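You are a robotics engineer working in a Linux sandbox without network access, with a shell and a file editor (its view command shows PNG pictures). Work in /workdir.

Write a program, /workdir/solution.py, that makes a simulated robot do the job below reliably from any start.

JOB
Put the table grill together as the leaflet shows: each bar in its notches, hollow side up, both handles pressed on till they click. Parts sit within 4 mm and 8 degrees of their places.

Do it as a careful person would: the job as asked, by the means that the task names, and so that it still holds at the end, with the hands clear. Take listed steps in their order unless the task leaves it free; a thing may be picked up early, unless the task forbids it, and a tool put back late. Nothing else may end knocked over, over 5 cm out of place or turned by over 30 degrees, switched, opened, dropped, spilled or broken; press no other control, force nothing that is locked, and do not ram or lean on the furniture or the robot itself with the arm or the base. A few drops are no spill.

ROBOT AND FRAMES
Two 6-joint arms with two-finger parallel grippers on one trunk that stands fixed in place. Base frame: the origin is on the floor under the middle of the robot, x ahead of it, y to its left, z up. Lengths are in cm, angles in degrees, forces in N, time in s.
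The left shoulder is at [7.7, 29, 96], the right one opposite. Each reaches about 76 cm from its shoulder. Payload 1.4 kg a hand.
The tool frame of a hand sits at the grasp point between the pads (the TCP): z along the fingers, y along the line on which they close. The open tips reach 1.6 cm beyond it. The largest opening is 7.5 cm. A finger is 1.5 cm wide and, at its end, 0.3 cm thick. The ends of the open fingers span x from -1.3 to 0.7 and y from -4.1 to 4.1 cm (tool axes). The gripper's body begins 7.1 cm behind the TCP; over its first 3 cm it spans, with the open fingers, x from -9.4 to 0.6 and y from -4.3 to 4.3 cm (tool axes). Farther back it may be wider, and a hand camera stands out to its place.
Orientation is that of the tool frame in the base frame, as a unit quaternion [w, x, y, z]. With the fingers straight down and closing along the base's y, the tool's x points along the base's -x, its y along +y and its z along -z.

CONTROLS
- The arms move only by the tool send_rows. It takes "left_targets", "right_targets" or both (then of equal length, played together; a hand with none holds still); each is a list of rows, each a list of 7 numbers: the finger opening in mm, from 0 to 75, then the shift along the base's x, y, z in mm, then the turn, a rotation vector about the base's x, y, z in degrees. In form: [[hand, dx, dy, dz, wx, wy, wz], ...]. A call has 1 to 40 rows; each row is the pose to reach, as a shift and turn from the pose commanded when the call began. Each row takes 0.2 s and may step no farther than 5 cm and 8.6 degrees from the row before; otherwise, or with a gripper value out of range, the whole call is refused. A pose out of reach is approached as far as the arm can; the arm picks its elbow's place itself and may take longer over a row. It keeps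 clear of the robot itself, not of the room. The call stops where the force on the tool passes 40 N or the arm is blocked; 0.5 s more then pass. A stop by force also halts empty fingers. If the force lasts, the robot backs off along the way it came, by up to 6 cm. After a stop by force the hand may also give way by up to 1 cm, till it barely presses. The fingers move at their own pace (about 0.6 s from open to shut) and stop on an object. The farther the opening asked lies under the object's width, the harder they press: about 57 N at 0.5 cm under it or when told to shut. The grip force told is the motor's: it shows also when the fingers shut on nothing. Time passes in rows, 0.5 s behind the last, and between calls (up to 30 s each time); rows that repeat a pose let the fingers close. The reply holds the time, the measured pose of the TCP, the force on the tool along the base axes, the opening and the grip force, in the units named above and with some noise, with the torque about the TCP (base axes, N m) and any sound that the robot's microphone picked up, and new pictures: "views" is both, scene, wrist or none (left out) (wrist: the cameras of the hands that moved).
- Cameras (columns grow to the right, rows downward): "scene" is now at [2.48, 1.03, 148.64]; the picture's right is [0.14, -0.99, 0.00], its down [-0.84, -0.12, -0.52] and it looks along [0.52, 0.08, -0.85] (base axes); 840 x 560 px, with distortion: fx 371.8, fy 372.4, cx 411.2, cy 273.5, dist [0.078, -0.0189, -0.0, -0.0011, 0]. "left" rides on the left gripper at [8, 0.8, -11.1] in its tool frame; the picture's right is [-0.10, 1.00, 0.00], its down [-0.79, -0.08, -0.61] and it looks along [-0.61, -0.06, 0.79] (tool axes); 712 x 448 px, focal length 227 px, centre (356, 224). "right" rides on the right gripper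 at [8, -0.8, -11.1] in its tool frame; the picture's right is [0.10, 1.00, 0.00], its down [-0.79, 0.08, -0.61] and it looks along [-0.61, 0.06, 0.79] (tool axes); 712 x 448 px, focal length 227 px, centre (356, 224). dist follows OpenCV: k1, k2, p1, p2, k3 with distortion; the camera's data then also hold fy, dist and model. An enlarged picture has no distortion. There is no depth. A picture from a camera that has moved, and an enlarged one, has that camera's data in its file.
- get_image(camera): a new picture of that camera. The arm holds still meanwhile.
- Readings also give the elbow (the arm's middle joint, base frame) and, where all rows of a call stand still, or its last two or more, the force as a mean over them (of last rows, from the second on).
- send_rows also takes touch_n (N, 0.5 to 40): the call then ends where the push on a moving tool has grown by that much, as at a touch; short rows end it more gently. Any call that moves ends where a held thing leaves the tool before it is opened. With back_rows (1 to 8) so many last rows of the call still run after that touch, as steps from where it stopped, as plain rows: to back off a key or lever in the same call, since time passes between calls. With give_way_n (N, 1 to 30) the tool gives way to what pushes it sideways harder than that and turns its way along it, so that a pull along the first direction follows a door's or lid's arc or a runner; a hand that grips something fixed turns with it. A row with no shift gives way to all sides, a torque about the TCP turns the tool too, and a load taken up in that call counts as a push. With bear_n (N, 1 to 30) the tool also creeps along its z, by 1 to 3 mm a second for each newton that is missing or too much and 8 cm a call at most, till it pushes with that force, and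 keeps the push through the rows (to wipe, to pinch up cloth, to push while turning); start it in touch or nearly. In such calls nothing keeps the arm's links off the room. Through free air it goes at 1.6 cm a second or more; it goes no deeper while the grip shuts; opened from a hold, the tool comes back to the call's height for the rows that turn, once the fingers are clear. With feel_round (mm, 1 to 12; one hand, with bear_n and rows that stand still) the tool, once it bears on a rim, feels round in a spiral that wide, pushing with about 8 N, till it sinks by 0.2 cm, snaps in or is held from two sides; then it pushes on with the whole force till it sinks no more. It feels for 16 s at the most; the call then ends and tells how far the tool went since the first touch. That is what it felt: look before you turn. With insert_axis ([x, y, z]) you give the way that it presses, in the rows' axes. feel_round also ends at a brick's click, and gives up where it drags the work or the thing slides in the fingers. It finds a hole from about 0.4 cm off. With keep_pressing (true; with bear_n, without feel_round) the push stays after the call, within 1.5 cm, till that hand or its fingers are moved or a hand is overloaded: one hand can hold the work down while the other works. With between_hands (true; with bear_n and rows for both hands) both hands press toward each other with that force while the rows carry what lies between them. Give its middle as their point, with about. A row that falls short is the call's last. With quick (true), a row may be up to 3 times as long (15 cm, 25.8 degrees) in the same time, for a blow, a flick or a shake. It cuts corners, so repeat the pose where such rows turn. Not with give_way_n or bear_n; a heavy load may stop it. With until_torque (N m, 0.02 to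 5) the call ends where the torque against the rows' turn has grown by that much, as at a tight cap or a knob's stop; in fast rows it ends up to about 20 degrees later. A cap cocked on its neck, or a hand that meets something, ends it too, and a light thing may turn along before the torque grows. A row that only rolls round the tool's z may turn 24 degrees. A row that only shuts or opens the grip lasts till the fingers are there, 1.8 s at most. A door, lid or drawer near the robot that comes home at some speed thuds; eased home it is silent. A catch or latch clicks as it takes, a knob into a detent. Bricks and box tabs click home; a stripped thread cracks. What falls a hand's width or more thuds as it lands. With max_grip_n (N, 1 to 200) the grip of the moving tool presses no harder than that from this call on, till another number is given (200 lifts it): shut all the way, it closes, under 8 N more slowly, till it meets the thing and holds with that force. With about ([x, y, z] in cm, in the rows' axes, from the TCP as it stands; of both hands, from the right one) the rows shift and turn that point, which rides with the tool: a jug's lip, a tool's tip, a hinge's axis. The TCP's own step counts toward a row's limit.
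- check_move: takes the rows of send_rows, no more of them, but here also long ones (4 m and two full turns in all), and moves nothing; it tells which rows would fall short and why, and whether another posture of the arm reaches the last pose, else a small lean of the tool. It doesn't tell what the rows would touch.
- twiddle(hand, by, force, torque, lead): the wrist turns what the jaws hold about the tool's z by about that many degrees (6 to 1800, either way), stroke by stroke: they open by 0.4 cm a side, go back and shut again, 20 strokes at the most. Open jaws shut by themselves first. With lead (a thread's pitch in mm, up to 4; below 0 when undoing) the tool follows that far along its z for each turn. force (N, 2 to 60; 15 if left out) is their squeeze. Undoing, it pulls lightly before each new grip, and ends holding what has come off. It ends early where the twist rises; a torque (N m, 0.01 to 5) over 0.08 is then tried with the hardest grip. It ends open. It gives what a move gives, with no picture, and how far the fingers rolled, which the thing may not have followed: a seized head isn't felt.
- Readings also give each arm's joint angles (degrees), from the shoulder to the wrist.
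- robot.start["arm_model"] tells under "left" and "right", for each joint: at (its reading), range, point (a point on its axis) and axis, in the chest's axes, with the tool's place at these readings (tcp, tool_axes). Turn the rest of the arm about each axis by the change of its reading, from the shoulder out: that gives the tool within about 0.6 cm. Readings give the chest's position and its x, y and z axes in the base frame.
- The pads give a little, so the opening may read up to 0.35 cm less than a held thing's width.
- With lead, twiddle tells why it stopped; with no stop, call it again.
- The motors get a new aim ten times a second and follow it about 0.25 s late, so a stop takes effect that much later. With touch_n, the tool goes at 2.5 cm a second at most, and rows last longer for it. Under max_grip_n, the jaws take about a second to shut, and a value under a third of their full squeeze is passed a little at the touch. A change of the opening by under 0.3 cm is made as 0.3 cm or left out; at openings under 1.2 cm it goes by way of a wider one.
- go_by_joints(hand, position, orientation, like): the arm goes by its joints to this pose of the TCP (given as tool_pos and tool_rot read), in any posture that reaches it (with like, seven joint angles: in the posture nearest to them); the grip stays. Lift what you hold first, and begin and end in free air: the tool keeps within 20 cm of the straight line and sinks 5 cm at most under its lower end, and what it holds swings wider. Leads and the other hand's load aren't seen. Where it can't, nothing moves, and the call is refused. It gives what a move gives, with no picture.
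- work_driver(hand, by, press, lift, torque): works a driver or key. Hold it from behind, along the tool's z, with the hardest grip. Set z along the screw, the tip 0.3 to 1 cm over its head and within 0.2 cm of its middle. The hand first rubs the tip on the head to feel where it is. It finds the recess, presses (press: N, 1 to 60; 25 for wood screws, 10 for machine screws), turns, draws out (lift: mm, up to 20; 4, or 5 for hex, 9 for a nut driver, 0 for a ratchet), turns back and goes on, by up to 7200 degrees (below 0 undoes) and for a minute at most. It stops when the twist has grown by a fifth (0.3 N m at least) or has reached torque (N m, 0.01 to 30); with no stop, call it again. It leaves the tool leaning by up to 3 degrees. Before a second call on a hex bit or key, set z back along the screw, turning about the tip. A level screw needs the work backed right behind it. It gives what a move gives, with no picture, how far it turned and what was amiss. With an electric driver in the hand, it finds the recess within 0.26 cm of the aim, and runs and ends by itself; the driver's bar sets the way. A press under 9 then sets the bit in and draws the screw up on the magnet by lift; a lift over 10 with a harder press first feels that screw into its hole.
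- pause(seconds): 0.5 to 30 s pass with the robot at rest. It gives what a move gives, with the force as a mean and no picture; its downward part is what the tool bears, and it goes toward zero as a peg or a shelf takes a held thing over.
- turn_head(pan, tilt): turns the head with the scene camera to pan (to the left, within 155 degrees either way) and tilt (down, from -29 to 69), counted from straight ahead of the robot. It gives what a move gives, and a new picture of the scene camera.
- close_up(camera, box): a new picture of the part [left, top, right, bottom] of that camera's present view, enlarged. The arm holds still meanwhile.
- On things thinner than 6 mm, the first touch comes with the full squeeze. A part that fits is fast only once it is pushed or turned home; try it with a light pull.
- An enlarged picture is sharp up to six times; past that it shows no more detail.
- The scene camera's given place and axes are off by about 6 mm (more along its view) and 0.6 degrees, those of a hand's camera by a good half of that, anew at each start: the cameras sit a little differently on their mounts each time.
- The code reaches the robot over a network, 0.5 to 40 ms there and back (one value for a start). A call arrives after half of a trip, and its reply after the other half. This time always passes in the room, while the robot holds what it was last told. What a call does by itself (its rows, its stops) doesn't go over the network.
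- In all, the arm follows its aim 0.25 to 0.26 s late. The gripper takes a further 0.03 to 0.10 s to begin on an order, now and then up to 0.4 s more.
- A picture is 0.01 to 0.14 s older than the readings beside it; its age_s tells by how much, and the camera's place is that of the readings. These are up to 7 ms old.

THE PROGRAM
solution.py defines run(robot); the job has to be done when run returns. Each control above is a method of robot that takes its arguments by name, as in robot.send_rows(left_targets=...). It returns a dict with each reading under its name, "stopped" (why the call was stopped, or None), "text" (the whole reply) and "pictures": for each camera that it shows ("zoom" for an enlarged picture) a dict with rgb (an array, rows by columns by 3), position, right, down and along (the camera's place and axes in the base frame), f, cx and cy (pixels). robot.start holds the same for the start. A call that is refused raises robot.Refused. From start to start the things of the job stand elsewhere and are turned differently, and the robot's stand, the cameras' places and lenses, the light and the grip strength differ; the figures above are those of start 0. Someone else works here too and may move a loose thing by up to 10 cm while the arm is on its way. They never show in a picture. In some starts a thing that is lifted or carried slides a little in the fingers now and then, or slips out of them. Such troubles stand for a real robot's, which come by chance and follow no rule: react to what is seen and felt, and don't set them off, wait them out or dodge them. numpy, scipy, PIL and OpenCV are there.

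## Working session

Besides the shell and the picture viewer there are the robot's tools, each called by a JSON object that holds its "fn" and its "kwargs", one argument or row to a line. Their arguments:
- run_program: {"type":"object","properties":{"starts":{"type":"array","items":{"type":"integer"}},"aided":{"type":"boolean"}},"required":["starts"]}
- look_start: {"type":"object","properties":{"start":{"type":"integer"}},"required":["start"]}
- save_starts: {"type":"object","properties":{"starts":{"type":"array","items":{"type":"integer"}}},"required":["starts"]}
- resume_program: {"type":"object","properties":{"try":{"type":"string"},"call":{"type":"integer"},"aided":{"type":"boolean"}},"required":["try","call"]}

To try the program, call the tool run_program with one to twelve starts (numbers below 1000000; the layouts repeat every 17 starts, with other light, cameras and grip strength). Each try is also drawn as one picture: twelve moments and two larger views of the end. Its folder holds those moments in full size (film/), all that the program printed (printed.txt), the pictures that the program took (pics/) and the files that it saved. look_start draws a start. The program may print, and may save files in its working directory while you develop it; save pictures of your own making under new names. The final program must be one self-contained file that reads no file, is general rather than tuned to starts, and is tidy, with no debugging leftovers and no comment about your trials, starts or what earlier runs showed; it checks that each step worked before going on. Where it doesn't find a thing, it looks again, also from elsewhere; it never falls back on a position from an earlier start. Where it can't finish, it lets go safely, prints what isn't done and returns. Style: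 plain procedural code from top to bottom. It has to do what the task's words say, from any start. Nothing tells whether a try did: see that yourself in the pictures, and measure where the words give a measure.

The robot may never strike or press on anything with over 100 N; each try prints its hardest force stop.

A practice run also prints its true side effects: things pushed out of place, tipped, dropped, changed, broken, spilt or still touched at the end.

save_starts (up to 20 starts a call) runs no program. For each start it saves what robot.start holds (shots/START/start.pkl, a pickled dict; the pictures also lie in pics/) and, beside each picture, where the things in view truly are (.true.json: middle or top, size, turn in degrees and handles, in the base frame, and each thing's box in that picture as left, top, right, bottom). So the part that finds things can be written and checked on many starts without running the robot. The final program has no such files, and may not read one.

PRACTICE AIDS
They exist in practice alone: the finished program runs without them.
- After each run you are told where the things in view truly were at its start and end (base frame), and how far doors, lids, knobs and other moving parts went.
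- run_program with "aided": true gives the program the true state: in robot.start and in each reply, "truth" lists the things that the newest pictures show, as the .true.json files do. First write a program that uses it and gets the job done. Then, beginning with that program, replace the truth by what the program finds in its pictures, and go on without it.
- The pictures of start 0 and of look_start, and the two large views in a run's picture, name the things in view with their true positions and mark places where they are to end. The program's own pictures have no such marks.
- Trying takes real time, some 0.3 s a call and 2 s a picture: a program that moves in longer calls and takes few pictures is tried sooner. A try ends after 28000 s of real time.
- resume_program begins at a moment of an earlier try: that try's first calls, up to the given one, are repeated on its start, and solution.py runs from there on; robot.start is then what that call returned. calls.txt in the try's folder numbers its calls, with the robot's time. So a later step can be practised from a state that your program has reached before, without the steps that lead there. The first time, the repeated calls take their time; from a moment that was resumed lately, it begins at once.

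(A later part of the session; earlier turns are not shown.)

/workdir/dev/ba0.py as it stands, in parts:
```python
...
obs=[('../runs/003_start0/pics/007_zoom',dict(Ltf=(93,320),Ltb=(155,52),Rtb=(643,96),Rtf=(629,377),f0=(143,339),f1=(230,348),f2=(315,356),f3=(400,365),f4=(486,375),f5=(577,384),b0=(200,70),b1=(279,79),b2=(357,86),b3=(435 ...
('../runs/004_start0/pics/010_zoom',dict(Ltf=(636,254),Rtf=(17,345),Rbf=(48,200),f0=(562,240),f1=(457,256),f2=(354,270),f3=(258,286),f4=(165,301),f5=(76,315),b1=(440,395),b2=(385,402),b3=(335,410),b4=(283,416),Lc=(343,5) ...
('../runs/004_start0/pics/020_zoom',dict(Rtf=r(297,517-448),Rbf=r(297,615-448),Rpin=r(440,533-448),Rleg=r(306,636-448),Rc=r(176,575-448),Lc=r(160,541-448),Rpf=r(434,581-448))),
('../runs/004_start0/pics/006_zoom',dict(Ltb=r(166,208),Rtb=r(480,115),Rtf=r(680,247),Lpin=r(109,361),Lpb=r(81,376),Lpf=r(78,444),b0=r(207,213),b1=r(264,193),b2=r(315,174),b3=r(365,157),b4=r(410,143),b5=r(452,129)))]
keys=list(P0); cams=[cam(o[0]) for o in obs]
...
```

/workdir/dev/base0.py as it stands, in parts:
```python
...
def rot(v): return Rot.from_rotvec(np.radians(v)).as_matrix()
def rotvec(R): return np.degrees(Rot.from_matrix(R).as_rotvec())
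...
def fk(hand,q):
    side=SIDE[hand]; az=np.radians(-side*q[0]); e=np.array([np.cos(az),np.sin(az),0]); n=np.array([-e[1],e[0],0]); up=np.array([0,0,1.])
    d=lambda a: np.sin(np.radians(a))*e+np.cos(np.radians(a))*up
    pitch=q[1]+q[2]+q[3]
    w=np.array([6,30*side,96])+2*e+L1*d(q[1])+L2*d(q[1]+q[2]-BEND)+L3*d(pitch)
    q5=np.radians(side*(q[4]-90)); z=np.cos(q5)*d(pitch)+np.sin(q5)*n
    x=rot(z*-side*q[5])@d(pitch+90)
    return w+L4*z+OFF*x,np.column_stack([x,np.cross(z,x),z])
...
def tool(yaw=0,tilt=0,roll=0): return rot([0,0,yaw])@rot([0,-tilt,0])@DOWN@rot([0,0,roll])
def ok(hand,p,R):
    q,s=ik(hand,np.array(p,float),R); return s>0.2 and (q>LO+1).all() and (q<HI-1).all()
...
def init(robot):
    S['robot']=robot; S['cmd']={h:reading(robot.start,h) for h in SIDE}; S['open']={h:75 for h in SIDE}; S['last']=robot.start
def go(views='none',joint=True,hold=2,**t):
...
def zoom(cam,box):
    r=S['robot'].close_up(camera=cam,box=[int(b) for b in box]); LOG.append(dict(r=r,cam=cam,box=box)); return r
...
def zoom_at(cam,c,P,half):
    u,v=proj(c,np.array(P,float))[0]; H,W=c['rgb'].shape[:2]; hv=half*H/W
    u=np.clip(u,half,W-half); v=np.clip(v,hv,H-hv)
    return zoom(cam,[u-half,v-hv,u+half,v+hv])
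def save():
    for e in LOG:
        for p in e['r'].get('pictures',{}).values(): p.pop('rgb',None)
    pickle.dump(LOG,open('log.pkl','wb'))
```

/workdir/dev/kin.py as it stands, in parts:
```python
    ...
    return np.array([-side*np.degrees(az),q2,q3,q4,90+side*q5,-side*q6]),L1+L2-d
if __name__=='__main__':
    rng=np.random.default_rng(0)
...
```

```bash
cd /workdir/dev; cat > pm.py <<'EOF'
"""parametric models + joint edge fit (development only)"""
import numpy as np, json, cv2
from scipy.spatial import ConvexHull
exec(open('base0.py').read())
def load(f):
    c=json.load(open(f+'.json')); c={k:np.array(v) if isinstance(v,list) else v for k,v in c.items()}
    c['rgb']=cv2.imread(f+'.png')[:,:,::-1].copy(); return c
def pose(p=(0,0,0),R=np.eye(3)):
    T=np.eye(4); T[:3,:3]=R; T[:3,3]=p; return T
def ap(T,P): return P@T[:3,:3].T+T[:3,3]
def box(x0,x1,y0,y1,z0,z1): return np.array([[x,y,z] for x in(x0,x1) for y in(y0,y1) for z in(z0,z1)],float)
def rod(x,y,prof,n=24):
    a=np.arange(n)*2*np.pi/n; return np.array([[x+r*np.cos(t),y+r*np.sin(t),z] for r,z in prof for t in a])
def ring(x,y,r0,r1,z0,z1,n=24,a0=0,a1=2*np.pi):
    a=np.linspace(a0,a1,n+1); return [np.array([[x+r*np.cos(t),y+r*np.sin(t),z] for r in(r0,r1) for z in(z0,z1) for t in a[i:i+2]]) for i in range(n)]
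def extr(x0,x1,yz): return np.array([[x,y,z] for x in(x0,x1) for y,z in yz],float)
def tray(a,b,h,t,r,fl):
    s=[box(-a+r,a-r,-b,b,0,fl),box(-a,a,-b+r,b-r,0,fl)]
    for k in(1,-1): s+=[box(k*(a-t),k*a,-b+r,b-r,0,h),box(-a+r,a-r,k*(b-t),k*b,0,h)]
    for i,(kx,ky) in enumerate([(1,1),(-1,1),(-1,-1),(1,-1)]): s+=ring(kx*(a-r),ky*(b-r),r-t,r,0,h,4,i*np.pi/2,(i+1)*np.pi/2)
    return s
def grill(g):
    U,V=g.U,g.V; t=g.t; H=10.5
    s=[box(-U,U,-V,V,g.z0,g.zfl),box(-(20.7-U),-U,-g.cv,g.cv,g.zc0,g.zc),box(-U-.01,-U+.1,g.l0,g.l1,g.lz0,g.lz1)]+ring(-g.ru,0,g.r0,g.r1,g.zc,g.rz)
    for k in(1,-1):
        s+=[box(-U,U,k*(V-t),k*V,g.z0,H),box(k*(U-t),k*U,-V,V,g.z0,g.nz),box(-U+t,U-t,k*g.lv,k*(V-t),g.zfl,g.lz),box(k*g.gu0,k*g.gu1,-g.gv,g.gv,g.zfl,g.gz),
            box(-g.pu,g.pu,k*V,k*16,g.zp0,g.zp),rod(0,k*g.pv,[(g.pr,g.zp),(g.pr,g.zpin-.3),(g.pr-.15,g.zpin)],16),
            box(-g.bu,-U,k*g.bv0,k*g.bv1,g.bz0,g.bz),box(-g.bu,-g.bu0,k*g.bv0,k*g.bv1,g.bz0,g.bz1),box(-g.bu,-U,k*g.bv2,k*g.bv1,g.bz0,g.bz2)]
        c=(np.arange(7)-3.5)*g.pitch
        for y in c[1:-1]: s.append(extr(k*(U-t),k*U,[(y+g.pitch,g.nz),(y+g.pitch-g.nw,H),(y+g.nw,H),(y,g.nz)]))
        for j in(1,-1):
            y=2.5*g.pitch; s.append(extr(k*(U-t),k*U,[(j*y,g.nz),(j*(y+g.nw),H),(j*V,H),(j*V,g.nz)]))
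            s+=[rod(j*g.legu,k*g.legv,[(g.fr,0),(g.fr,g.fz)],16),box(j*g.legu-g.lr,j*g.legu+g.lr,k*g.legv-g.lr,k*g.legv+g.lr,g.fz,g.z0)]
    return s
GR=dict(U=7.9,V=11.2,t=.4,z0=3.6,zfl=4.0,cv=2.55,zc0=2.7,zc=3.0,l0=3.4,l1=9.05,lz0=4.5,lz1=5.9,ru=10.3,r0=2.15,r1=2.4,rz=3.6,nz=9.6,nw=1.0,lv=9.0,lz=6.6,gu0=6,gu1=6.8,gv=4.7,gz=4.8,pu=1.65,zp0=7.0,zp=7.3,pv=14.35,pr=.4,zpin=9.3,
 bu=11.2,bu0=10.8,bv0=9.1,bv1=11.2,bv2=10.8,bz0=6.6,bz=7,bz1=7.8,bz2=7.8,pitch=3.6,legu=6.5,legv=9.6,fr=.75,fz=.4,lr=.5)
def pan(g): return tray(5.75,8.7,g.h,g.t,g.r,g.fl)+[box(-g.tu,g.tu,-g.tv,g.tv,g.fl,g.tz)]
PAN=dict(h=2,t=.12,r=.8,fl=.2,tu=.3,tv=2.2,tz=2.2)
def grate(g):
    s=[box(k*g.fu,k*7.1,-10.4,10.4,0,g.h) for k in(1,-1)]+[box(-g.fu,g.fu,i*g.pitch-g.w,i*g.pitch+g.w,0,g.h) for i in range(-5,6)]
    return s+[box(-g.tu,g.tu,-g.tv,g.tv,g.h,2.3)]
GRATE=dict(fu=6.1,h=.4,pitch=2.,w=.4,tu=.4,tv=2.2)
def gutter(g): return tray(1.2,10.5,1.6,g.t,g.r,g.fl)
GUT=dict(t=.1,r=.35,fl=.15)
def bar(g):
    s=[]
    for k in(1,-1):
        s+=[extr(-9.5,9.5,[(k*g.wi,g.H),(k*g.w,g.H),(k*g.w,g.zs),(k*g.wi,g.zsi)]),extr(-9.5,9.5,[(k*g.w,g.zs),(k*g.wi,g.zsi),(0,g.zvi),(0,g.zv)]),
            extr(k*g.f0,k*g.f1,[(-g.fw,0),(g.fw,0),(g.fw,g.zs),(-g.fw,g.zs)][:2]+[(g.fw,g.zv),(-g.fw,g.zv)])]
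        for j in(1,-1): s.append(extr(k*g.f0,k*g.f1,[(0,g.zv),(j*g.fw,g.zv),(j*g.fw,g.zv+(g.zs-g.zv)*g.fw/g.w)]))
    return s
BAR=dict(H=2.1,w=1.,wi=.75,zs=1.4,zsi=1.5,zv=.4,zvi=.75,f0=6.8,f1=7.1,fw=.9)
def cup(g): return ring(0,0,g.r0,g.r1,0,3.5)+[rod(0,0,[(g.r1,0),(g.r1,g.fl)])]
CUP=dict(r0=1.82,r1=1.97,fl=.2)
def handle(g): return [rod(0,0,[(g.r0,0),(g.r0,g.z1)]),rod(0,0,[(g.r0,g.z1),(g.r1,g.z2),(g.r1-.03,g.z3),(g.r2,4.6)])]
HAN=dict(r0=1.4,z1=2.2,r1=1.5,z2=3.2,z3=3.9,r2=1.1)
KIND=dict(grill=(grill,GR),pan=(pan,PAN),grate=(grate,GRATE),gutter=(gutter,GUT),bar=(bar,BAR),cup=(cup,CUP),handle=(handle,HAN))
def verts(kind,p): return KIND[kind][0](type('o',(),p))
def build(sol,step=.5):
    planes=[];starts=[];E=[];off=0
    for V in sol:
        h=ConvexHull(V); eq=h.equations; starts.append(len(planes))
        planes+=list(eq[np.unique(np.round(eq,4),axis=0,return_index=True)[1]])
        for f,(tri,nb) in enumerate(zip(h.simplices,h.neighbors)):
            for k,o in enumerate(nb):
                if o>f and eq[f,:3]@eq[o,:3]<.9999:
                    i,j=np.delete(tri,k); n=max(1,round(np.linalg.norm(V[i]-V[j])/step))
                    E+=[(off+i,off+j,(m+.5)/n,*eq[f,:3],*eq[o,:3]) for m in range(n)]
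        off+=len(V)
    E=np.array(E);V=np.vstack(sol);planes=np.array(planes);I=E[:,0].astype(int);J=E[:,1].astype(int);t=E[:,2:3]
    P=V[I]*(1-t)+V[J]*t;D=V[J]-V[I];D/=np.linalg.norm(D,axis=1)[:,None];n1=E[:,3:6];n2=E[:,6:9]
    b=np.cross(D,n1);ins=0
    for a in (np.arange(24)+.5)*np.pi/12:
        ins=ins+(np.maximum.reduceat((P+.03*(np.cos(a)*n1+np.sin(a)*b))@planes[:,:3].T+planes[:,3],starts,1)<1e-6).any(1)
    soft=(n1*n2).sum(1)>.9
    keep=np.where(soft,ins<=12,(np.abs(ins-12)>1)&(ins<24))
    _,u=np.unique(np.round(P,2),axis=0,return_index=True);m=np.zeros(len(P),bool);m[u]=True;keep&=m
    return dict(planes=planes,starts=np.array(starts),I=I[keep],J=J[keep],t=t[keep],P=P[keep],D=D[keep],n1=n1[keep],n2=n2[keep],soft=soft[keep])
def hidden(m,eye,P,eps=.03):
    N=m['planes'][:,:3];a=N@eye+m['planes'][:,3]+eps;b=(P-eye)@N.T
    with np.errstate(all='ignore'): s=-a/b
    lo=np.maximum.reduceat(np.where(b<0,s,-np.inf),m['starts'],1);hi=np.minimum.reduceat(np.where(b>0,s,np.inf),m['starts'],1)
    return (np.maximum(lo,0)<np.minimum(hi,1)).any(1)
def visible(m,eye):
    v=eye-m['P'];sil=((v*m['n1']).sum(1)>0)!=((v*m['n2']).sum(1)>0)
    return (sil|~m['soft'])&~hidden(m,eye,m['P'])
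def camT(c): return pose(c['position'],np.column_stack([c['right'],c['down'],c['along']]))
def pr(c,Q): return np.column_stack([c['cx']-.5+c['f']*Q[:,0]/Q[:,2],c['cy']-.5+c['f']*Q[:,1]/Q[:,2]])
def prep(c): c['img']=cv2.GaussianBlur(np.log(c['rgb'].astype(np.float32)+20),(0,0),.8)
def peaks(c,uv,n,R):
    s=np.arange(-R-1,R+1.01,.5);t=np.column_stack([-n[:,1],n[:,0]]);pf=0
    for k in(-2,0,2):
        q=(uv[:,None]+s[None,:,None]*n[:,None]+k*t[:,None]).astype(np.float32);pf=pf+cv2.remap(c['img'],q[...,0],q[...,1],cv2.INTER_CUBIC,borderMode=cv2.BORDER_REPLICATE)/3
    g=np.linalg.norm(pf[:,2:]-pf[:,:-2],axis=2);a,b,d=g[:,:-2],g[:,1:-1],g[:,2:]
    pk=(b>a)&(b>=d)&(b>.025);off=s[2:-2]+.25*(a-d)/np.minimum(a-2*b+d,-1e-9)
    return np.where(pk,off,0),np.where(pk,b/(b+.1),0)
def draw(c,items,sc=2,gam=.6):
    im=cv2.resize((255*(c['rgb'][:,:,::-1]/255.)**gam).astype(np.uint8),None,fx=sc,fy=sc,interpolation=cv2.INTER_CUBIC)
    for uv,col in items:
        for u,v in uv: cv2.circle(im,(int(round(((u+.5)*sc-.5)*8)),int(round(((v+.5)*sc-.5)*8))),8,col,-1,cv2.LINE_AA,3)
    return im
EOF
cat > fit1.py <<'EOF'
exec(open('pm.py').read())
import sys,os
def lying(x,y,yaw): return pose([x,y,75.45],rot([0,0,yaw])@rot([0,88,0]))@pose([0,0,-2.3])
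B=[('grill',pose([58.25,4.54,74],rot([0,0,1]))),('pan',pose([64.8,32.4,74],rot([0,0,-4]))),('grate',pose([67.1,-30.3,74],rot([0,0,59]))),('cup',pose([39.5,-35.7,74])),('gutter',pose([33,4.3,74],rot([0,0,2])))]
B+=[('bar',pose([x,y,74],rot([0,0,a+90]))) for x,y,a in[(41.5,24.5,-90),(41.2,30,-95),(42.1,41.7,-127),(41.1,-15,-89),(41.3,-22.3,-78),(41.1,-2.6,-9)]]
B+=[('handle',lying(32.5,18.7,93)),('handle',lying(39.5,12.1,197))]
F=['../runs/003_start0/pics/%03d_zoom'%i for i in(7,8,9,10,11)]+['../runs/004_start0/pics/%s'%i for i in('010_zoom','020_zoom','006_zoom','008_zoom','018_zoom','022_zoom','012_zoom','014_zoom','004_zoom')]
C=[load(f) for f in F]
corr=[[.28,-.68,.18,.25,.4,.45]]*5+[[.01,.61,-.21,1.86,1.76,-.56],[.09,-.82,-.02,-1.14,-2.23,3.21],[-.54,-.48,-.1,2.15,1.2,.9]]+[[0]*6]*6
grp=[0]*5+list(range(1,10))
CT={}
for c,g,v in zip(C,grp,corr):
    prep(c);T=camT(c);U,_,W=np.linalg.svd(T[:3,:3]);CT[g]=pose(T[:3,3]+v[:3],rot(v[3:])@U@W)
PAR={k:dict(v[1]) for k,v in KIND.items()}
if os.path.exists('st.pkl'):
    B,CT,P2=pickle.load(open('st.pkl','rb'))
    for k in P2: PAR[k].update({a:b for a,b in P2[k].items() if a in PAR[k]})
def models(): return {k:build(verts(k,PAR[k])) for k in PAR}
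def samples(ci,M):
    c=C[ci];T=CT[grp[ci]];out=[];H,W=c['rgb'].shape[:2]
    for bi,(k,Tb) in enumerate(B):
        m=M[k];X=np.linalg.inv(T)@Tb;Q=ap(X,m['P']);uv=pr(c,Q);ok=(Q[:,2]>2)&(uv[:,0]>3)&(uv[:,0]<W-3)&(uv[:,1]>3)&(uv[:,1]<H-3)
        if not ok.any():continue
        ok&=visible(m,np.linalg.inv(X)[:3,3])
        if bi: Y=np.linalg.inv(B[0][1]);ok&=~hidden(M['grill'],ap(Y,T[:3,3]),ap(Y@Tb,m['P']))
        d=pr(c,ap(X,m['P']+.01*m['D']))-uv;n=np.column_stack([d[:,1],-d[:,0]]);n/=np.linalg.norm(n,axis=1)[:,None]
        if ok.any(): out.append((bi,np.where(ok)[0],uv[ok],n[ok],Q[ok]))
    return out
def coarse(ci,M,R=40):
    c=C[ci];best=None
    gx=cv2.Sobel(c['img'].mean(2),-1,1,0)/8;gy=cv2.Sobel(c['img'].mean(2),-1,0,1)/8;T0=CT[grp[ci]]
    for roll in range(-4,5):
        CT[grp[ci]]=T0@pose(R=rot([0,0,roll]));s=samples(ci,M);Q=np.vstack([x[4] for x in s]);n=np.vstack([x[3] for x in s])
        for a in np.arange(-5,5,.3):
            for b in np.arange(-5,5,.3):
                uv=np.round(pr(c,Q@rot([a,b,0]))).astype(int);ok=(uv>=0).all(1)&(uv<gx.shape[::-1]).all(1);u,v=uv[ok].T
                g=np.abs(gx[v,u]*n[ok,0]+gy[v,u]*n[ok,1]);sc=(g/(g+.03)).sum()
                if best is None or sc>best[0]:best=(sc,CT[grp[ci]]@pose(R=rot([a,b,0])))
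    CT[grp[ci]]=best[1]
def step(M,sig,free):
    keys=[(k,a) for k in PAR for a in PAR[k] if k in free];nb=len(B);nc=len(CT);N=6*nb+6*nc+len(keys);A=np.zeros((N,N));b=np.zeros(N)
    dP={};P={}
    for k in PAR:
        m=M[k];f=lambda p:(lambda V:V[m['I']]*(1-m['t'])+V[m['J']]*m['t'])(np.vstack(verts(k,p)))
        for a in PAR[k]:
            if k in free: dP[k,a]=(f({**PAR[k],a:PAR[k][a]+.001})-m['P'])/.001
    st=[]
    for ci,c in enumerate(C):
        tot=0;cnt=0
        for bi,idx,uv,n,Q in samples(ci,M):
            k,Tb=B[bi];off,w=peaks(c,uv,n,int(3*sig+1));w=w*np.exp(-off**2/2/sig**2);W=w.sum(1);r=(w*off).sum(1)/(W+1e-9);W=W/(W+.15);tot+=W.sum();cnt+=len(W)
            G=c['f']/Q[:,2:]*np.column_stack([n,-(n*Q[:,:2]).sum(1)/Q[:,2]]);J=np.zeros((len(r),N));g=grp[ci]
            J[:,6*nb+6*g:6*nb+6*g+6]=-np.hstack([G,np.cross(Q,G)*np.pi/180])
            Gb=G@(np.linalg.inv(CT[g])@Tb)[:3,:3]
            Gw=G@CT[g][:3,:3].T;J[:,6*bi:6*bi+6]=np.hstack([Gw,np.cross(M[k]['P'][idx]@Tb[:3,:3].T,Gw)*np.pi/180])
            for j,(kk,a) in enumerate(keys):
                if kk==k:J[:,6*nb+6*nc+j]=(Gb*dP[k,a][idx]).sum(1)
            A+=J.T@(J*W[:,None]);b+=J.T@(W*r)
        st.append(round(tot/cnt,2))
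    pri=np.r_[[1e9]*6,np.concatenate([[1,1,1e9,1e9,1e9,1] if k!='handle' else [1,1,100,3,3,1] for k,_ in B[1:]]),np.ones(6*nc),np.ones(len(keys))*200]
    x=np.linalg.solve(A+np.diag(pri),b)
    for i,(k,T) in enumerate(B): B[i]=(k,pose(T[:3,3]+x[6*i:6*i+3],rot(x[6*i+3:6*i+6])@T[:3,:3]))
    for g in CT: v=x[6*nb+6*g:][:6];CT[g]=CT[g]@pose(v[:3],rot(v[3:]))
    for (k,a),d in zip(keys,x[6*nb+6*nc:]):PAR[k][a]+=d
    return st
def show(cis,name,sc=2,cols=1):
    M=models();ims=[draw(C[i],[(s[2],(0,0,255)) for s in samples(i,M)],sc) for i in cis]
    H=max(i.shape[0] for i in ims);W=max(i.shape[1] for i in ims);ims=[cv2.copyMakeBorder(i,0,H-i.shape[0],0,W-i.shape[1],0) for i in ims]
    cv2.imwrite(f'../pics/{name}.png',np.vstack([np.hstack(ims[i:i+cols]) for i in range(0,len(ims),cols)]))
def keep(): pickle.dump((B,CT,PAR),open('st.pkl','wb'))
def report():
    for k in PAR: print(k,{a:round(float(b),2) for a,b in PAR[k].items()})
if __name__=='__main__':
    M=models();print({k:len(m['P']) for k,m in M.items()})
    for ci in range(8,14):coarse(ci,M)
    for s in(6,5,4,4,3,3,2,2): print(step(M,s,[]))
    keep();show([0],'o1')
EOF
rm -f st.pkl; time python3 fit1.py
```

```text
{'grill': 2087, 'pan': 536, 'grate': 1424, 'gutter': 380, 'bar': 484, 'cup': 96, 'handle': 312}
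[np.float64(0.91), np.float64(0.83), np.float64(0.9), np.float64(0.9), np.float64(0.92), np.float64(0.88), np.float64(0.88), np.float64(0.92), np.float64(0.89), np.float64(0.86), np.float64(0.93), np.float64(0.92), np.float64(0.89), np.float64(0.89)]
[np.float64(0.9), np.float64(0.83), np.float64(0.89), np.float64(0.89), np.float64(0.91), np.float64(0.87), np.float64(0.87), np.float64(0.91), np.float64(0.88), np.float64(0.85), np.float64(0.92), np.float64(0.91), np.float64(0.88), np.float64(0.88)]
[np.float64(0.88), np.float64(0.81), np.float64(0.88), np.float64(0.87), np.float64(0.9), np.float64(0.86), np.float64(0.85), np.float64(0.9), np.float64(0.86), np.float64(0.83), np.float64(0.91), np.float64(0.9), np.float64(0.87), np.float64(0.86)]
[np.float64(0.88), np.float64(0.81), np.float64(0.89), np.float64(0.87), np.float64(0.9), np.float64(0.86), np.float64(0.85), np.float64(0.9), np.float64(0.86), np.float64(0.83), np.float64(0.91), np.float64(0.9), np.float64(0.87), np.float64(0.86)]
[np.float64(0.86), np.float64(0.78), np.float64(0.87), np.float64(0.84), np.float64(0.87), np.float64(0.83), np.float64(0.82), np.float64(0.88), np.float64(0.83), np.float64(0.8), np.float64(0.9), np.float64(0.88), np.float64(0.84), np.float64(0.83)]
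[np.float64(0.86), np.float64(0.78), np.float64(0.87), np.float64(0.84), np.float64(0.87), np.float64(0.83), np.float64(0.82), np.float64(0.89), np.float64(0.83), np.float64(0.81), np.float64(0.9), np.float64(0.88), np.float64(0.84), np.float64(0.83)]
[np.float64(0.81), np.float64(0.73), np.float64(0.84), np.float64(0.8), np.float64(0.83), np.float64(0.77), np.float64(0.77), np.float64(0.85), np.float64(0.79), np.float64(0.76), np.float64(0.87), np.float64(0.84), np.float64(0.8), np.float64(0.78)]
[np.float64(0.81), np.float64(0.73), np.float64(0.84), np.float64(0.8), np.float64(0.83), np.float64(0.78), np.float64(0.78), np.float64(0.85), np.float64(0.79), np.float64(0.76), np.float64(0.87), np.float64(0.84), np.float64(0.8), np.float64(0.78)]
real	0m17.956s
user	0m29.445s
sys	0m0.297s
```

View /workdir/pics/o1.png

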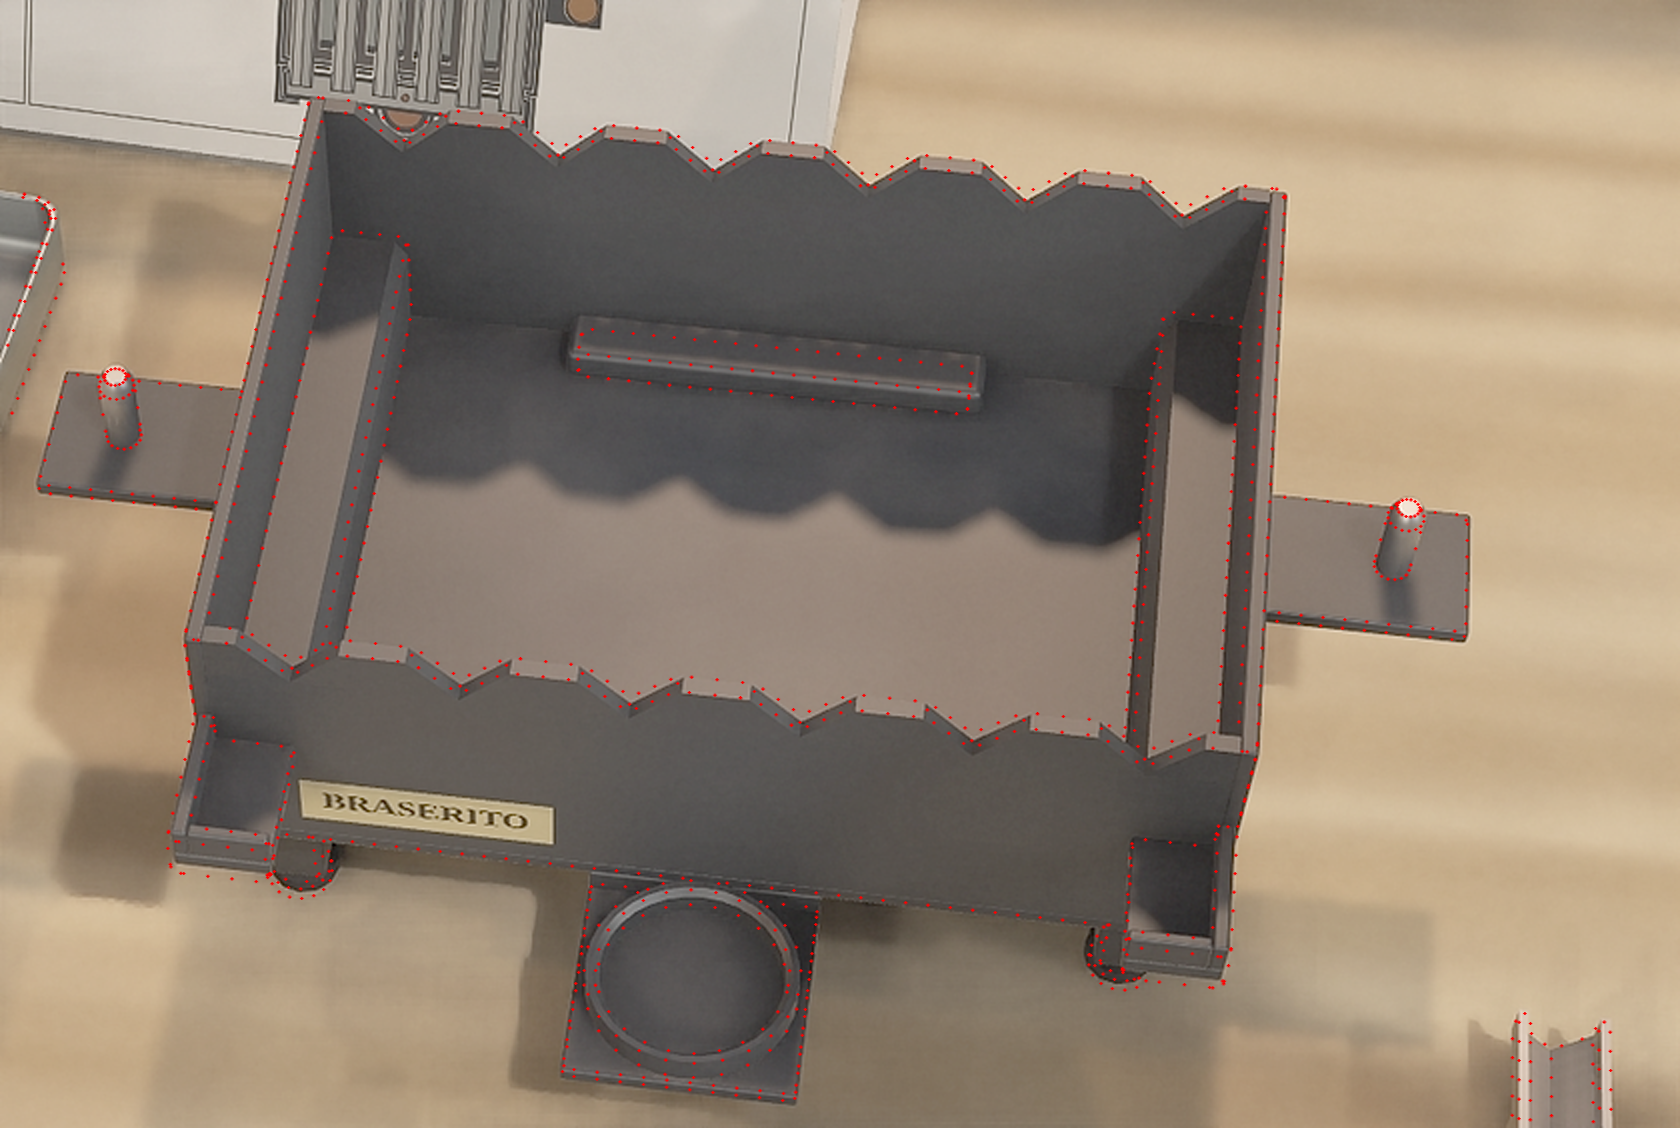

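```bash
cd /workdir/dev; python3 - <<'EOF'
s=open('pm.py').read()
s=s.replace("pk=(b>a)&(b>=d)&(b>.025)","pk=(b>a)&(b>=d)&(b>c['noise'])").replace("b/(b+.1),0)","b*b/(b*b+.1**2),0)")
s=s.replace("(0,0),.8)\n","(0,0),.8); c['noise']=3*np.median(np.linalg.norm(c['img'][:,1:]-c['img'][:,:-1],axis=2))\n")
open('pm.py','w').write(s)
s=open('fit1.py').read()
s=s.replace("st.append(round(tot/cnt,2))","st.append(round(float(tot/cnt),2))")
open('fit1.py','w').write(s)
EOF
cat > f2.py <<'EOF'
__name__='x';exec(open('fit1.py').read())
print([round(float(c['noise']),3) for c in C])
PAR['grill'].update(bz0=6.9,bz=7.25,bz1=8,bz2=8,bu=11.1,bu0=10.7,gu1=7.3,fr=.7,legu=6.4,nw=1.05)
for s in(4,3,3,3,2.5,2.5,2,2,2,1.5,1.5,1.5,1.2,1.2,1,1,1,1): st=step(models(),s,list(PAR))
print(st);report();keep();show([5,6,7,8,11,12],'o1',1.2,2)
for g,T in CT.items():
    c=C[grp.index(g)];T0=camT(c);print(F[grp.index(g)][-8:],np.round(T[:3,3]-T0[:3,3],2),np.round(rotvec(T[:3,:3]@T0[:3,:3].T),2))
for k,T in B: print(k,np.round(T[:3,3],2))
EOF
time python3 f2.py
```

```text
[0.019, 0.016, 0.021, 0.02, 0.022, 0.047, 0.037, 0.046, 0.046, 0.037, 0.031, 0.033, 0.039, 0.041]
[0.76, 0.55, 0.81, 0.72, 0.78, 0.64, 0.67, 0.77, 0.64, 0.67, 0.81, 0.62, 0.72, 0.65]
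grill {'U': 7.89, 'V': 11.22, 't': 0.37, 'z0': 3.5, 'zfl': 3.95, 'cv': 2.6, 'zc0': 2.91, 'zc': 2.92, 'l0': 3.4, 'l1': 9.05, 'lz0': 4.5, 'lz1': 5.9, 'ru': 10.28, 'r0': 2.38, 'r1': 2.39, 'rz': 3.64, 'nz': 9.42, 'nw': 1.09, 'lv': 8.99, 'lz': 6.21, 'gu0': 6.07, 'gu1': 7.44, 'gv': 4.9, 'gz': 4.59, 'pu': 1.7, 'zp0': 7.36, 'zp': 7.39, 'pv': 14.34, 'pr': 0.4, 'zpin': 9.39, 'bu': 11.11, 'bu0': 10.85, 'bv0': 9.04, 'bv1': 11.11, 'bv2': 10.82, 'bz0': 7.18, 'bz': 7.18, 'bz1': 7.97, 'bz2': 7.95, 'pitch': 3.61, 'legu': 6.22, 'legv': 9.52, 'fr': 0.8, 'fz': -0.02, 'lr': 0.59}
pan {'h': 1.76, 't': 0.01, 'r': 0.5, 'fl': 0.01, 'tu': 0.28, 'tv': 2.49, 'tz': 1.95}
grate {'fu': 6.11, 'h': 0.02, 'pitch': 2.0, 'w': 0.53, 'tu': 0.45, 'tv': 2.3}
gutter {'t': 0.08, 'r': 0.17, 'fl': 0.33}
bar {'H': 2.09, 'w': 1.01, 'wi': 0.79, 'zs': 1.27, 'zsi': 1.41, 'zv': 0.42, 'zvi': 0.55, 'f0': 6.97, 'f1': 6.97, 'fw': 1.01}
cup {'r0': 1.82, 'r1': 1.97, 'fl': 0.2}
handle {'r0': 1.38, 'z1': 1.98, 'r1': 1.48, 'z2': 3.53, 'z3': 4.02, 'r2': 1.24}
007_zoom [ 0.18 -0.93  0.13] [0.35 0.39 0.58]
010_zoom [ 0.13  0.67 -0.32] [ 1.61  2.29 -0.5 ]
020_zoom [ 0.62 -0.55  0.  ] [-1.58 -1.63  3.76]
006_zoom [ 0.01  0.25 -0.16] [ 1.43  2.12 -0.52]
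008_zoom [-0.03  0.32 -0.18] [-0.07  1.92 -0.38]
018_zoom [ 0.08 -0.8  -0.02] [-2.11 -0.72  4.2 ]
022_zoom [ 0.14 -0.59 -0.21] [-2.83 -0.13  3.66]
012_zoom [-0.17  0.61 -0.1 ] [-0.53  1.99 -0.72]
014_zoom [-0.06  0.28  0.05] [-0.18  1.9  -0.18]
004_zoom [0.22 0.31 0.14] [ 1.23  2.44 -0.33]
grill [58.25  4.54 74.  ]
pan [64.83 32.69 74.  ]
grate [ 67.4  -30.38  74.  ]
cup [ 39.5 -35.7  74. ]
gutter [32.89  4.19 74.  ]
bar [41.37 24.5  74.  ]
bar [41.08 29.99 74.  ]
bar [41.97 41.76 74.  ]
bar [ 41.17 -15.09  74.  ]
bar [ 41.42 -22.43  74.  ]
bar [41.15 -2.7  74.  ]
handle [32.45 16.21 75.4 ]
handle [41.78 12.82 75.24]
real	0m15.555s
user	0m29.202s
sys	0m0.970s
```

View /workdir/pics/o1.png

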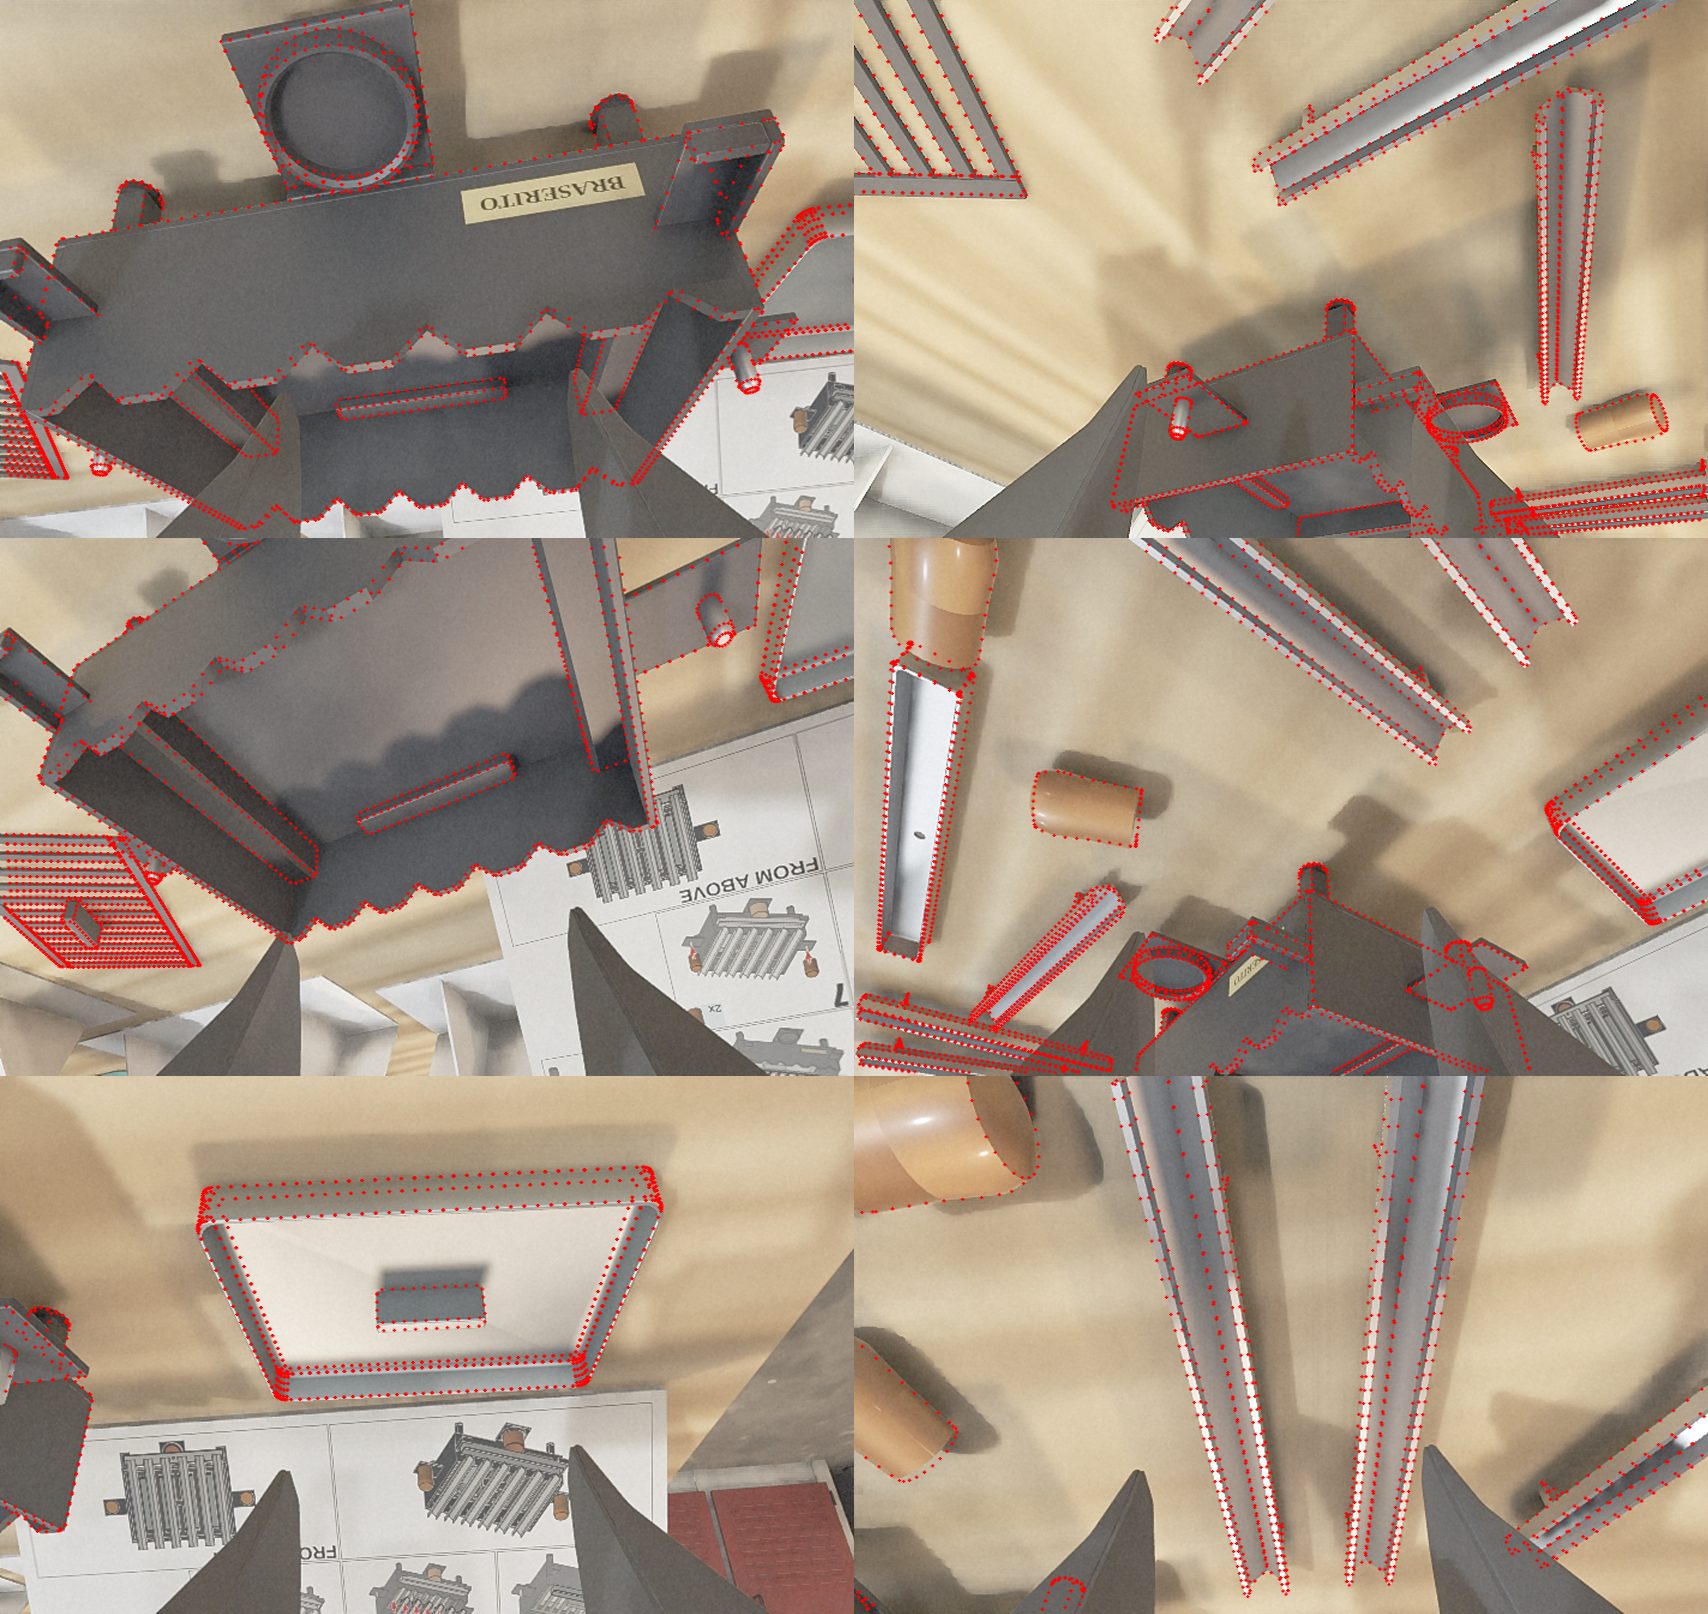

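```bash
cd /workdir
cd dev; cat > e2.py <<'EOF'
def run(robot):
    init(robot)
    PARK={'left':fk('left',[-45,10,85,70,90,0]),'right':fk('right',[-45,10,85,70,90,0])}
    go(right=PARK['right'])
    for p,R in [([48,8,97],tool(-30,60,90)),([48,8,100],tool(-30,70,0))]:
        r=go(views='scene',left=(p,R)); c=r['pictures']['scene']
        zoom_at('scene',c,np.array(p)-9*R[:,2],130)
    # fingers against the table
    for h,y in(('left',18),('right',-10)):
        for o in (75,20):
            r=go(views='none',hold=5,**{h:([42,y,92],tool(0,-10),o)}); zoom(h,[178,150,534,374])
        go(**{h:(*PARK[h],75)})
    # details
    def det(h,p,R,pts,half=60):
        r=go(views='wrist',**{h:(p,R)}); c=r['pictures'][h]
        for P in pts: zoom_at(h,c,P,half)
    det('left',[58,30,92],tool(0,35),[])
    det('left',[60,30,82],tool(0,35),[[64.8,32.4,75],[59.5,24,75],[58.3,18.9,82]],70)
    det('left',[50,22,92],tool(0,20),[])
    det('left',[38,22,82],tool(0,25),[[32,24.5,75],[32.5,18.7,75.5],[39.5,12.1,75.5],[33,14,75]],70)
    det('left',[42,14,90],tool(-20,25),[])
    det('left',[48,8,89],tool(-20,35),[[48,4.5,77],[48.5,14.5,81.5]],70)
    go(left=([48,20,98],tool(-20,30))); go(left=PARK['left'])
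    det('right',[55,-28,92],tool(0,35),[])
    det('right',[62,-30,82],tool(0,35),[[67.1,-30.3,75],[58,-32,74]],70)
    det('right',[50,-28,92],tool(0,20),[])
    det('right',[42,-30,88],tool(-20,15),[[39.5,-35.7,76]],60)
    det('right',[42,-15,88],tool(0,15),[])
    det('right',[42,-15,81],tool(0,25),[[41,-8,75],[33,-5,75]],70)
    go(right=([45,-15,95],tool(0,40)))
    p=np.array([60,-3,92.]);R=tool(0,42)
    go(right=(p,R))
    LOG.append('steps')
    for ax in range(3):
        for d in [1,1,1,1,1,1,-1,-1,-1,-1,-1,-1,-1,-1,-1,1,1,1]:
            p=p+np.eye(3)[ax]*d*.25; go(right=(p,R),hold=0)
    LOG.remove('steps')
    save()
EOF
cat base0.py e2.py > ../solution.py; python3 - <<'EOF'
exec(open('base0.py').read())
for p,R in [([48,8,97],tool(-30,60,90)),([48,8,100],tool(-30,70,0)),([42,18,92],tool(0,-10)),([60,30,82],tool(0,35)),([38,22,82],tool(0,25)),([48,8,89],tool(-20,35))]: print(ok('left',p,R),end=' ')
for p,R in [([42,-10,92],tool(0,-10)),([62,-30,82],tool(0,35)),([60,-3,92],tool(0,42))]: print(ok('right',p,R),end=' ')
EOF
```

```text
True True True True True True False True True 
```

```bash
cd /workdir/dev; sed -i "s/(('left',18),('right',-10))/(('left',22),('right',-18))/; s/\[42,y,92\],tool(0,-10)/[40,y,92],tool(0,-5)/" e2.py; cat base0.py e2.py > ../solution.py; python3 - <<'EOF'
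exec(open('base0.py').read())
print(ok('right',[40,-18,92],tool(0,-5)))
EOF
```

```text
True
```

{"fn": "run_program", "kwargs": {
  "starts": [0]
}}

```text
start 0: the program ran to its end; ended at 119 s after 100 calls; force stops 0; side effects: none; picture: runs/005_start0/film.png
truly, at the start (base frame, cm): table grill middle [55.8, 4.5, 79.2], turned -89.0 degrees; ash pan middle [64.8, 32.4, 75.1], turned -94.0 degrees; coal grate middle [67.1, -30.3, 75.1], turned 149.0 degrees; grease cup middle [39.5, -35.7, 75.8], turned -177.0 degrees; grease gutter middle [33.0, 4.3, 74.8], turned -88.0 degrees; grill bar middle [41.5, 24.5, 75.0], turned -90.0 degrees; grill bar middle [41.2, 30.0, 75.0], turned -95.0 degrees; grill bar middle [42.1, 41.7, 75.0], turned -127.0 degrees; grill bar middle [41.1, -15.0, 75.0], turned -89.0 degrees; grill bar middle [41.3, -22.3, 75.0], turned -78.0 degrees; grill bar middle [41.1, -2.6, 75.0], turned -9.0 degrees; wooden handle middle [32.5, 18.7, 75.5], turned -87.0 degrees; wooden handle middle [39.5, 12.1, 75.5], turned 17.0 degrees; long mixer tube middle [40.0, -42.0, 77.7], turned -90.0 degrees
truly, at the end (base frame, cm): table grill middle [55.8, 4.5, 79.2], turned -89.0 degrees; ash pan middle [64.8, 32.4, 75.1], turned -94.0 degrees; coal grate middle [67.1, -30.3, 75.1], turned 149.0 degrees; grease cup middle [39.5, -35.7, 75.8], turned -177.0 degrees; grease gutter middle [33.0, 4.3, 74.8], turned -88.0 degrees; grill bar middle [41.5, 24.5, 75.0], turned -90.0 degrees; grill bar middle [41.2, 30.0, 75.0], turned -95.0 degrees; grill bar middle [42.1, 41.7, 75.0], turned -127.0 degrees; grill bar middle [41.1, -15.0, 75.0], turned -89.0 degrees; grill bar middle [41.3, -22.3, 75.0], turned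 -78.0 degrees; grill bar middle [41.1, -2.6, 75.0], turned -9.0 degrees; wooden handle middle [32.5, 18.7, 75.5], turned -87.0 degrees; wooden handle middle [39.5, 12.1, 75.5], turned 17.0 degrees; leaflet middle [83.2, 25.1, 87.3], turned -92.0 degrees
6, 4.3, 1.6] 7.47 0.2
right [60.  -2.5 92. ] err [-0.43  0.07 -1.73] [-1.   1.9  0.2] F [9.3, 6.0, 1.7] 7.47 0.2
right [60.  -2.7 92. ] err [-0.46  0.26 -1.68] [-0.8  1.8  0.2] F [8.1, 7.3, 0.9] 7.47 0.0
right [60. -3. 92.] err [-0.38  0.34 -1.56] [-0.8  1.8  0.1] F [8.8, 6.8, 2.0] 7.47 0.0
right [60.  -3.2 92. ] err [-0.35  0.21 -1.55] [-1.   1.6 -0. ] F [10.1, 7.3, 1.7] 7.47 0.0
right [60.  -3.5 92. ] err [-0.4   0.27 -1.57] [-1.1  1.6 -0. ] F [10.0, 7.0, 1.4] 7.47 0.0
right [60.  -3.8 92. ] err [-0.36  0.23 -1.62] [-1.   1.5 -0.2] F [10.1, 6.5, 1.8] 7.47 0.0
right [60.  -3.5 92. ] err [-0.36 -0.04 -1.62] [-1.2  1.5 -0.1] F [-0.6, -0.7, -0.9] 7.47 0.0
right [60.  -3.2 92. ] err [-0.15 -0.09 -1.09] [-0.7  0.8 -0. ] F [-3.2, -0.7, -2.0] 7.47 0.0
right [60. -3. 92.] err [-0.13 -0.23 -0.99] [-0.6  0.6  0. ] F [-5.2, -3.4, -2.3] 7.47 0.1
right [60.  -3.  92.3] err [-0.07 -0.14 -0.82] [-0.4  0.4  0.1] F [-5.7, -3.4, -2.4] 7.47 0.1
right [60.  -3.  92.5] err [-0.04 -0.13 -0.68] [-0.4  0.2  0.1] F [-6.1, -3.7, -2.7] 7.47 0.1
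right [60.  -3.  92.8] err [ 0.17 -0.03 -0.03] [-0.  -0.5  0. ] F [-8.0, -4.7, -2.9] 7.47 0.1
right [60. -3. 93.] err [0.15 0.02 0.23] [ 0.1 -0.6  0. ] F [-7.5, -4.6, -2.4] 7.47 0.2
right [60.  -3.  93.2] err [ 0.15 -0.07  0.32] [ 0.1 -0.7  0. ] F [-7.9, -4.5, -2.4] 7.47 0.2
right [60.  -3.  93.5] err [ 0.09 -0.12  0.2 ] [ 0.1 -0.5  0. ] F [-7.8, -5.3, -2.5] 7.47 0.0
right [60.  -3.  93.2] err [ 0.04 -0.09  0.44] [-0.  -0.5  0. ] F [-3.1, -2.0, -0.7] 7.47 0.1
right [60. -3. 93.] err [ 0.04 -0.08  0.68] [-0.  -0.5  0. ] F [2.0, 0.5, 1.5] 7.47 0.0
right [60.  -3.  92.8] err [-0.12 -0.12  0.37] [-0.3  0.2  0. ] F [2.9, 1.2, 2.1] 7.47 0.0
right [60.  -3.  92.5] err [-0.09 -0.15  0.61] [-0.3  0.2  0. ] F [1.3, 0.5, 1.0] 7.47 0.0
right [60.  -3.  92.3] err [-0.1  -0.17  0.36] [-0.4  0.3  0.1] F [3.7, 2.1, 2.4] 7.47 0.0
right [60. -3. 92.] err [-0.04 -0.14  0.2 ] [-0.4  0.2  0.1] F [4.9, 3.4, 1.9] 7.47 0.0
right [60.  -3.  91.8] err [-0.01 -0.13  0.26] [-0.4  0.2 -0. ] F [5.0, 3.0, 2.2] 7.47 0.0
right [60.  -3.  91.5] err [-0.14 -0.23 -0.17] [-0.7  0.7  0.1] F [6.2, 3.6, 1.3] 7.47 0.1
right [60.  -3.  91.3] err [-0.1  -0.15  0.03] [-0.5  0.5  0. ] F [3.3, 1.6, 0.8] 7.47 0.1
right [60.  -3.  91.5] err [-0.08 -0.19 -0.22] [-0.5  0.5  0. ] F [-0.5, -0.1, -0.3] 7.47 0.1
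right [60.  -3.  91.8] err [-0.1  -0.15 -0.46] [-0.5  0.5  0. ] F [-4.9, -3.1, -2.4] 7.47 0.2
right [60. -3. 92.] err [-0.07 -0.18 -0.67] [-0.5  0.4  0. ] F [-4.8, -4.2, -1.9] 7.47 0.1
```

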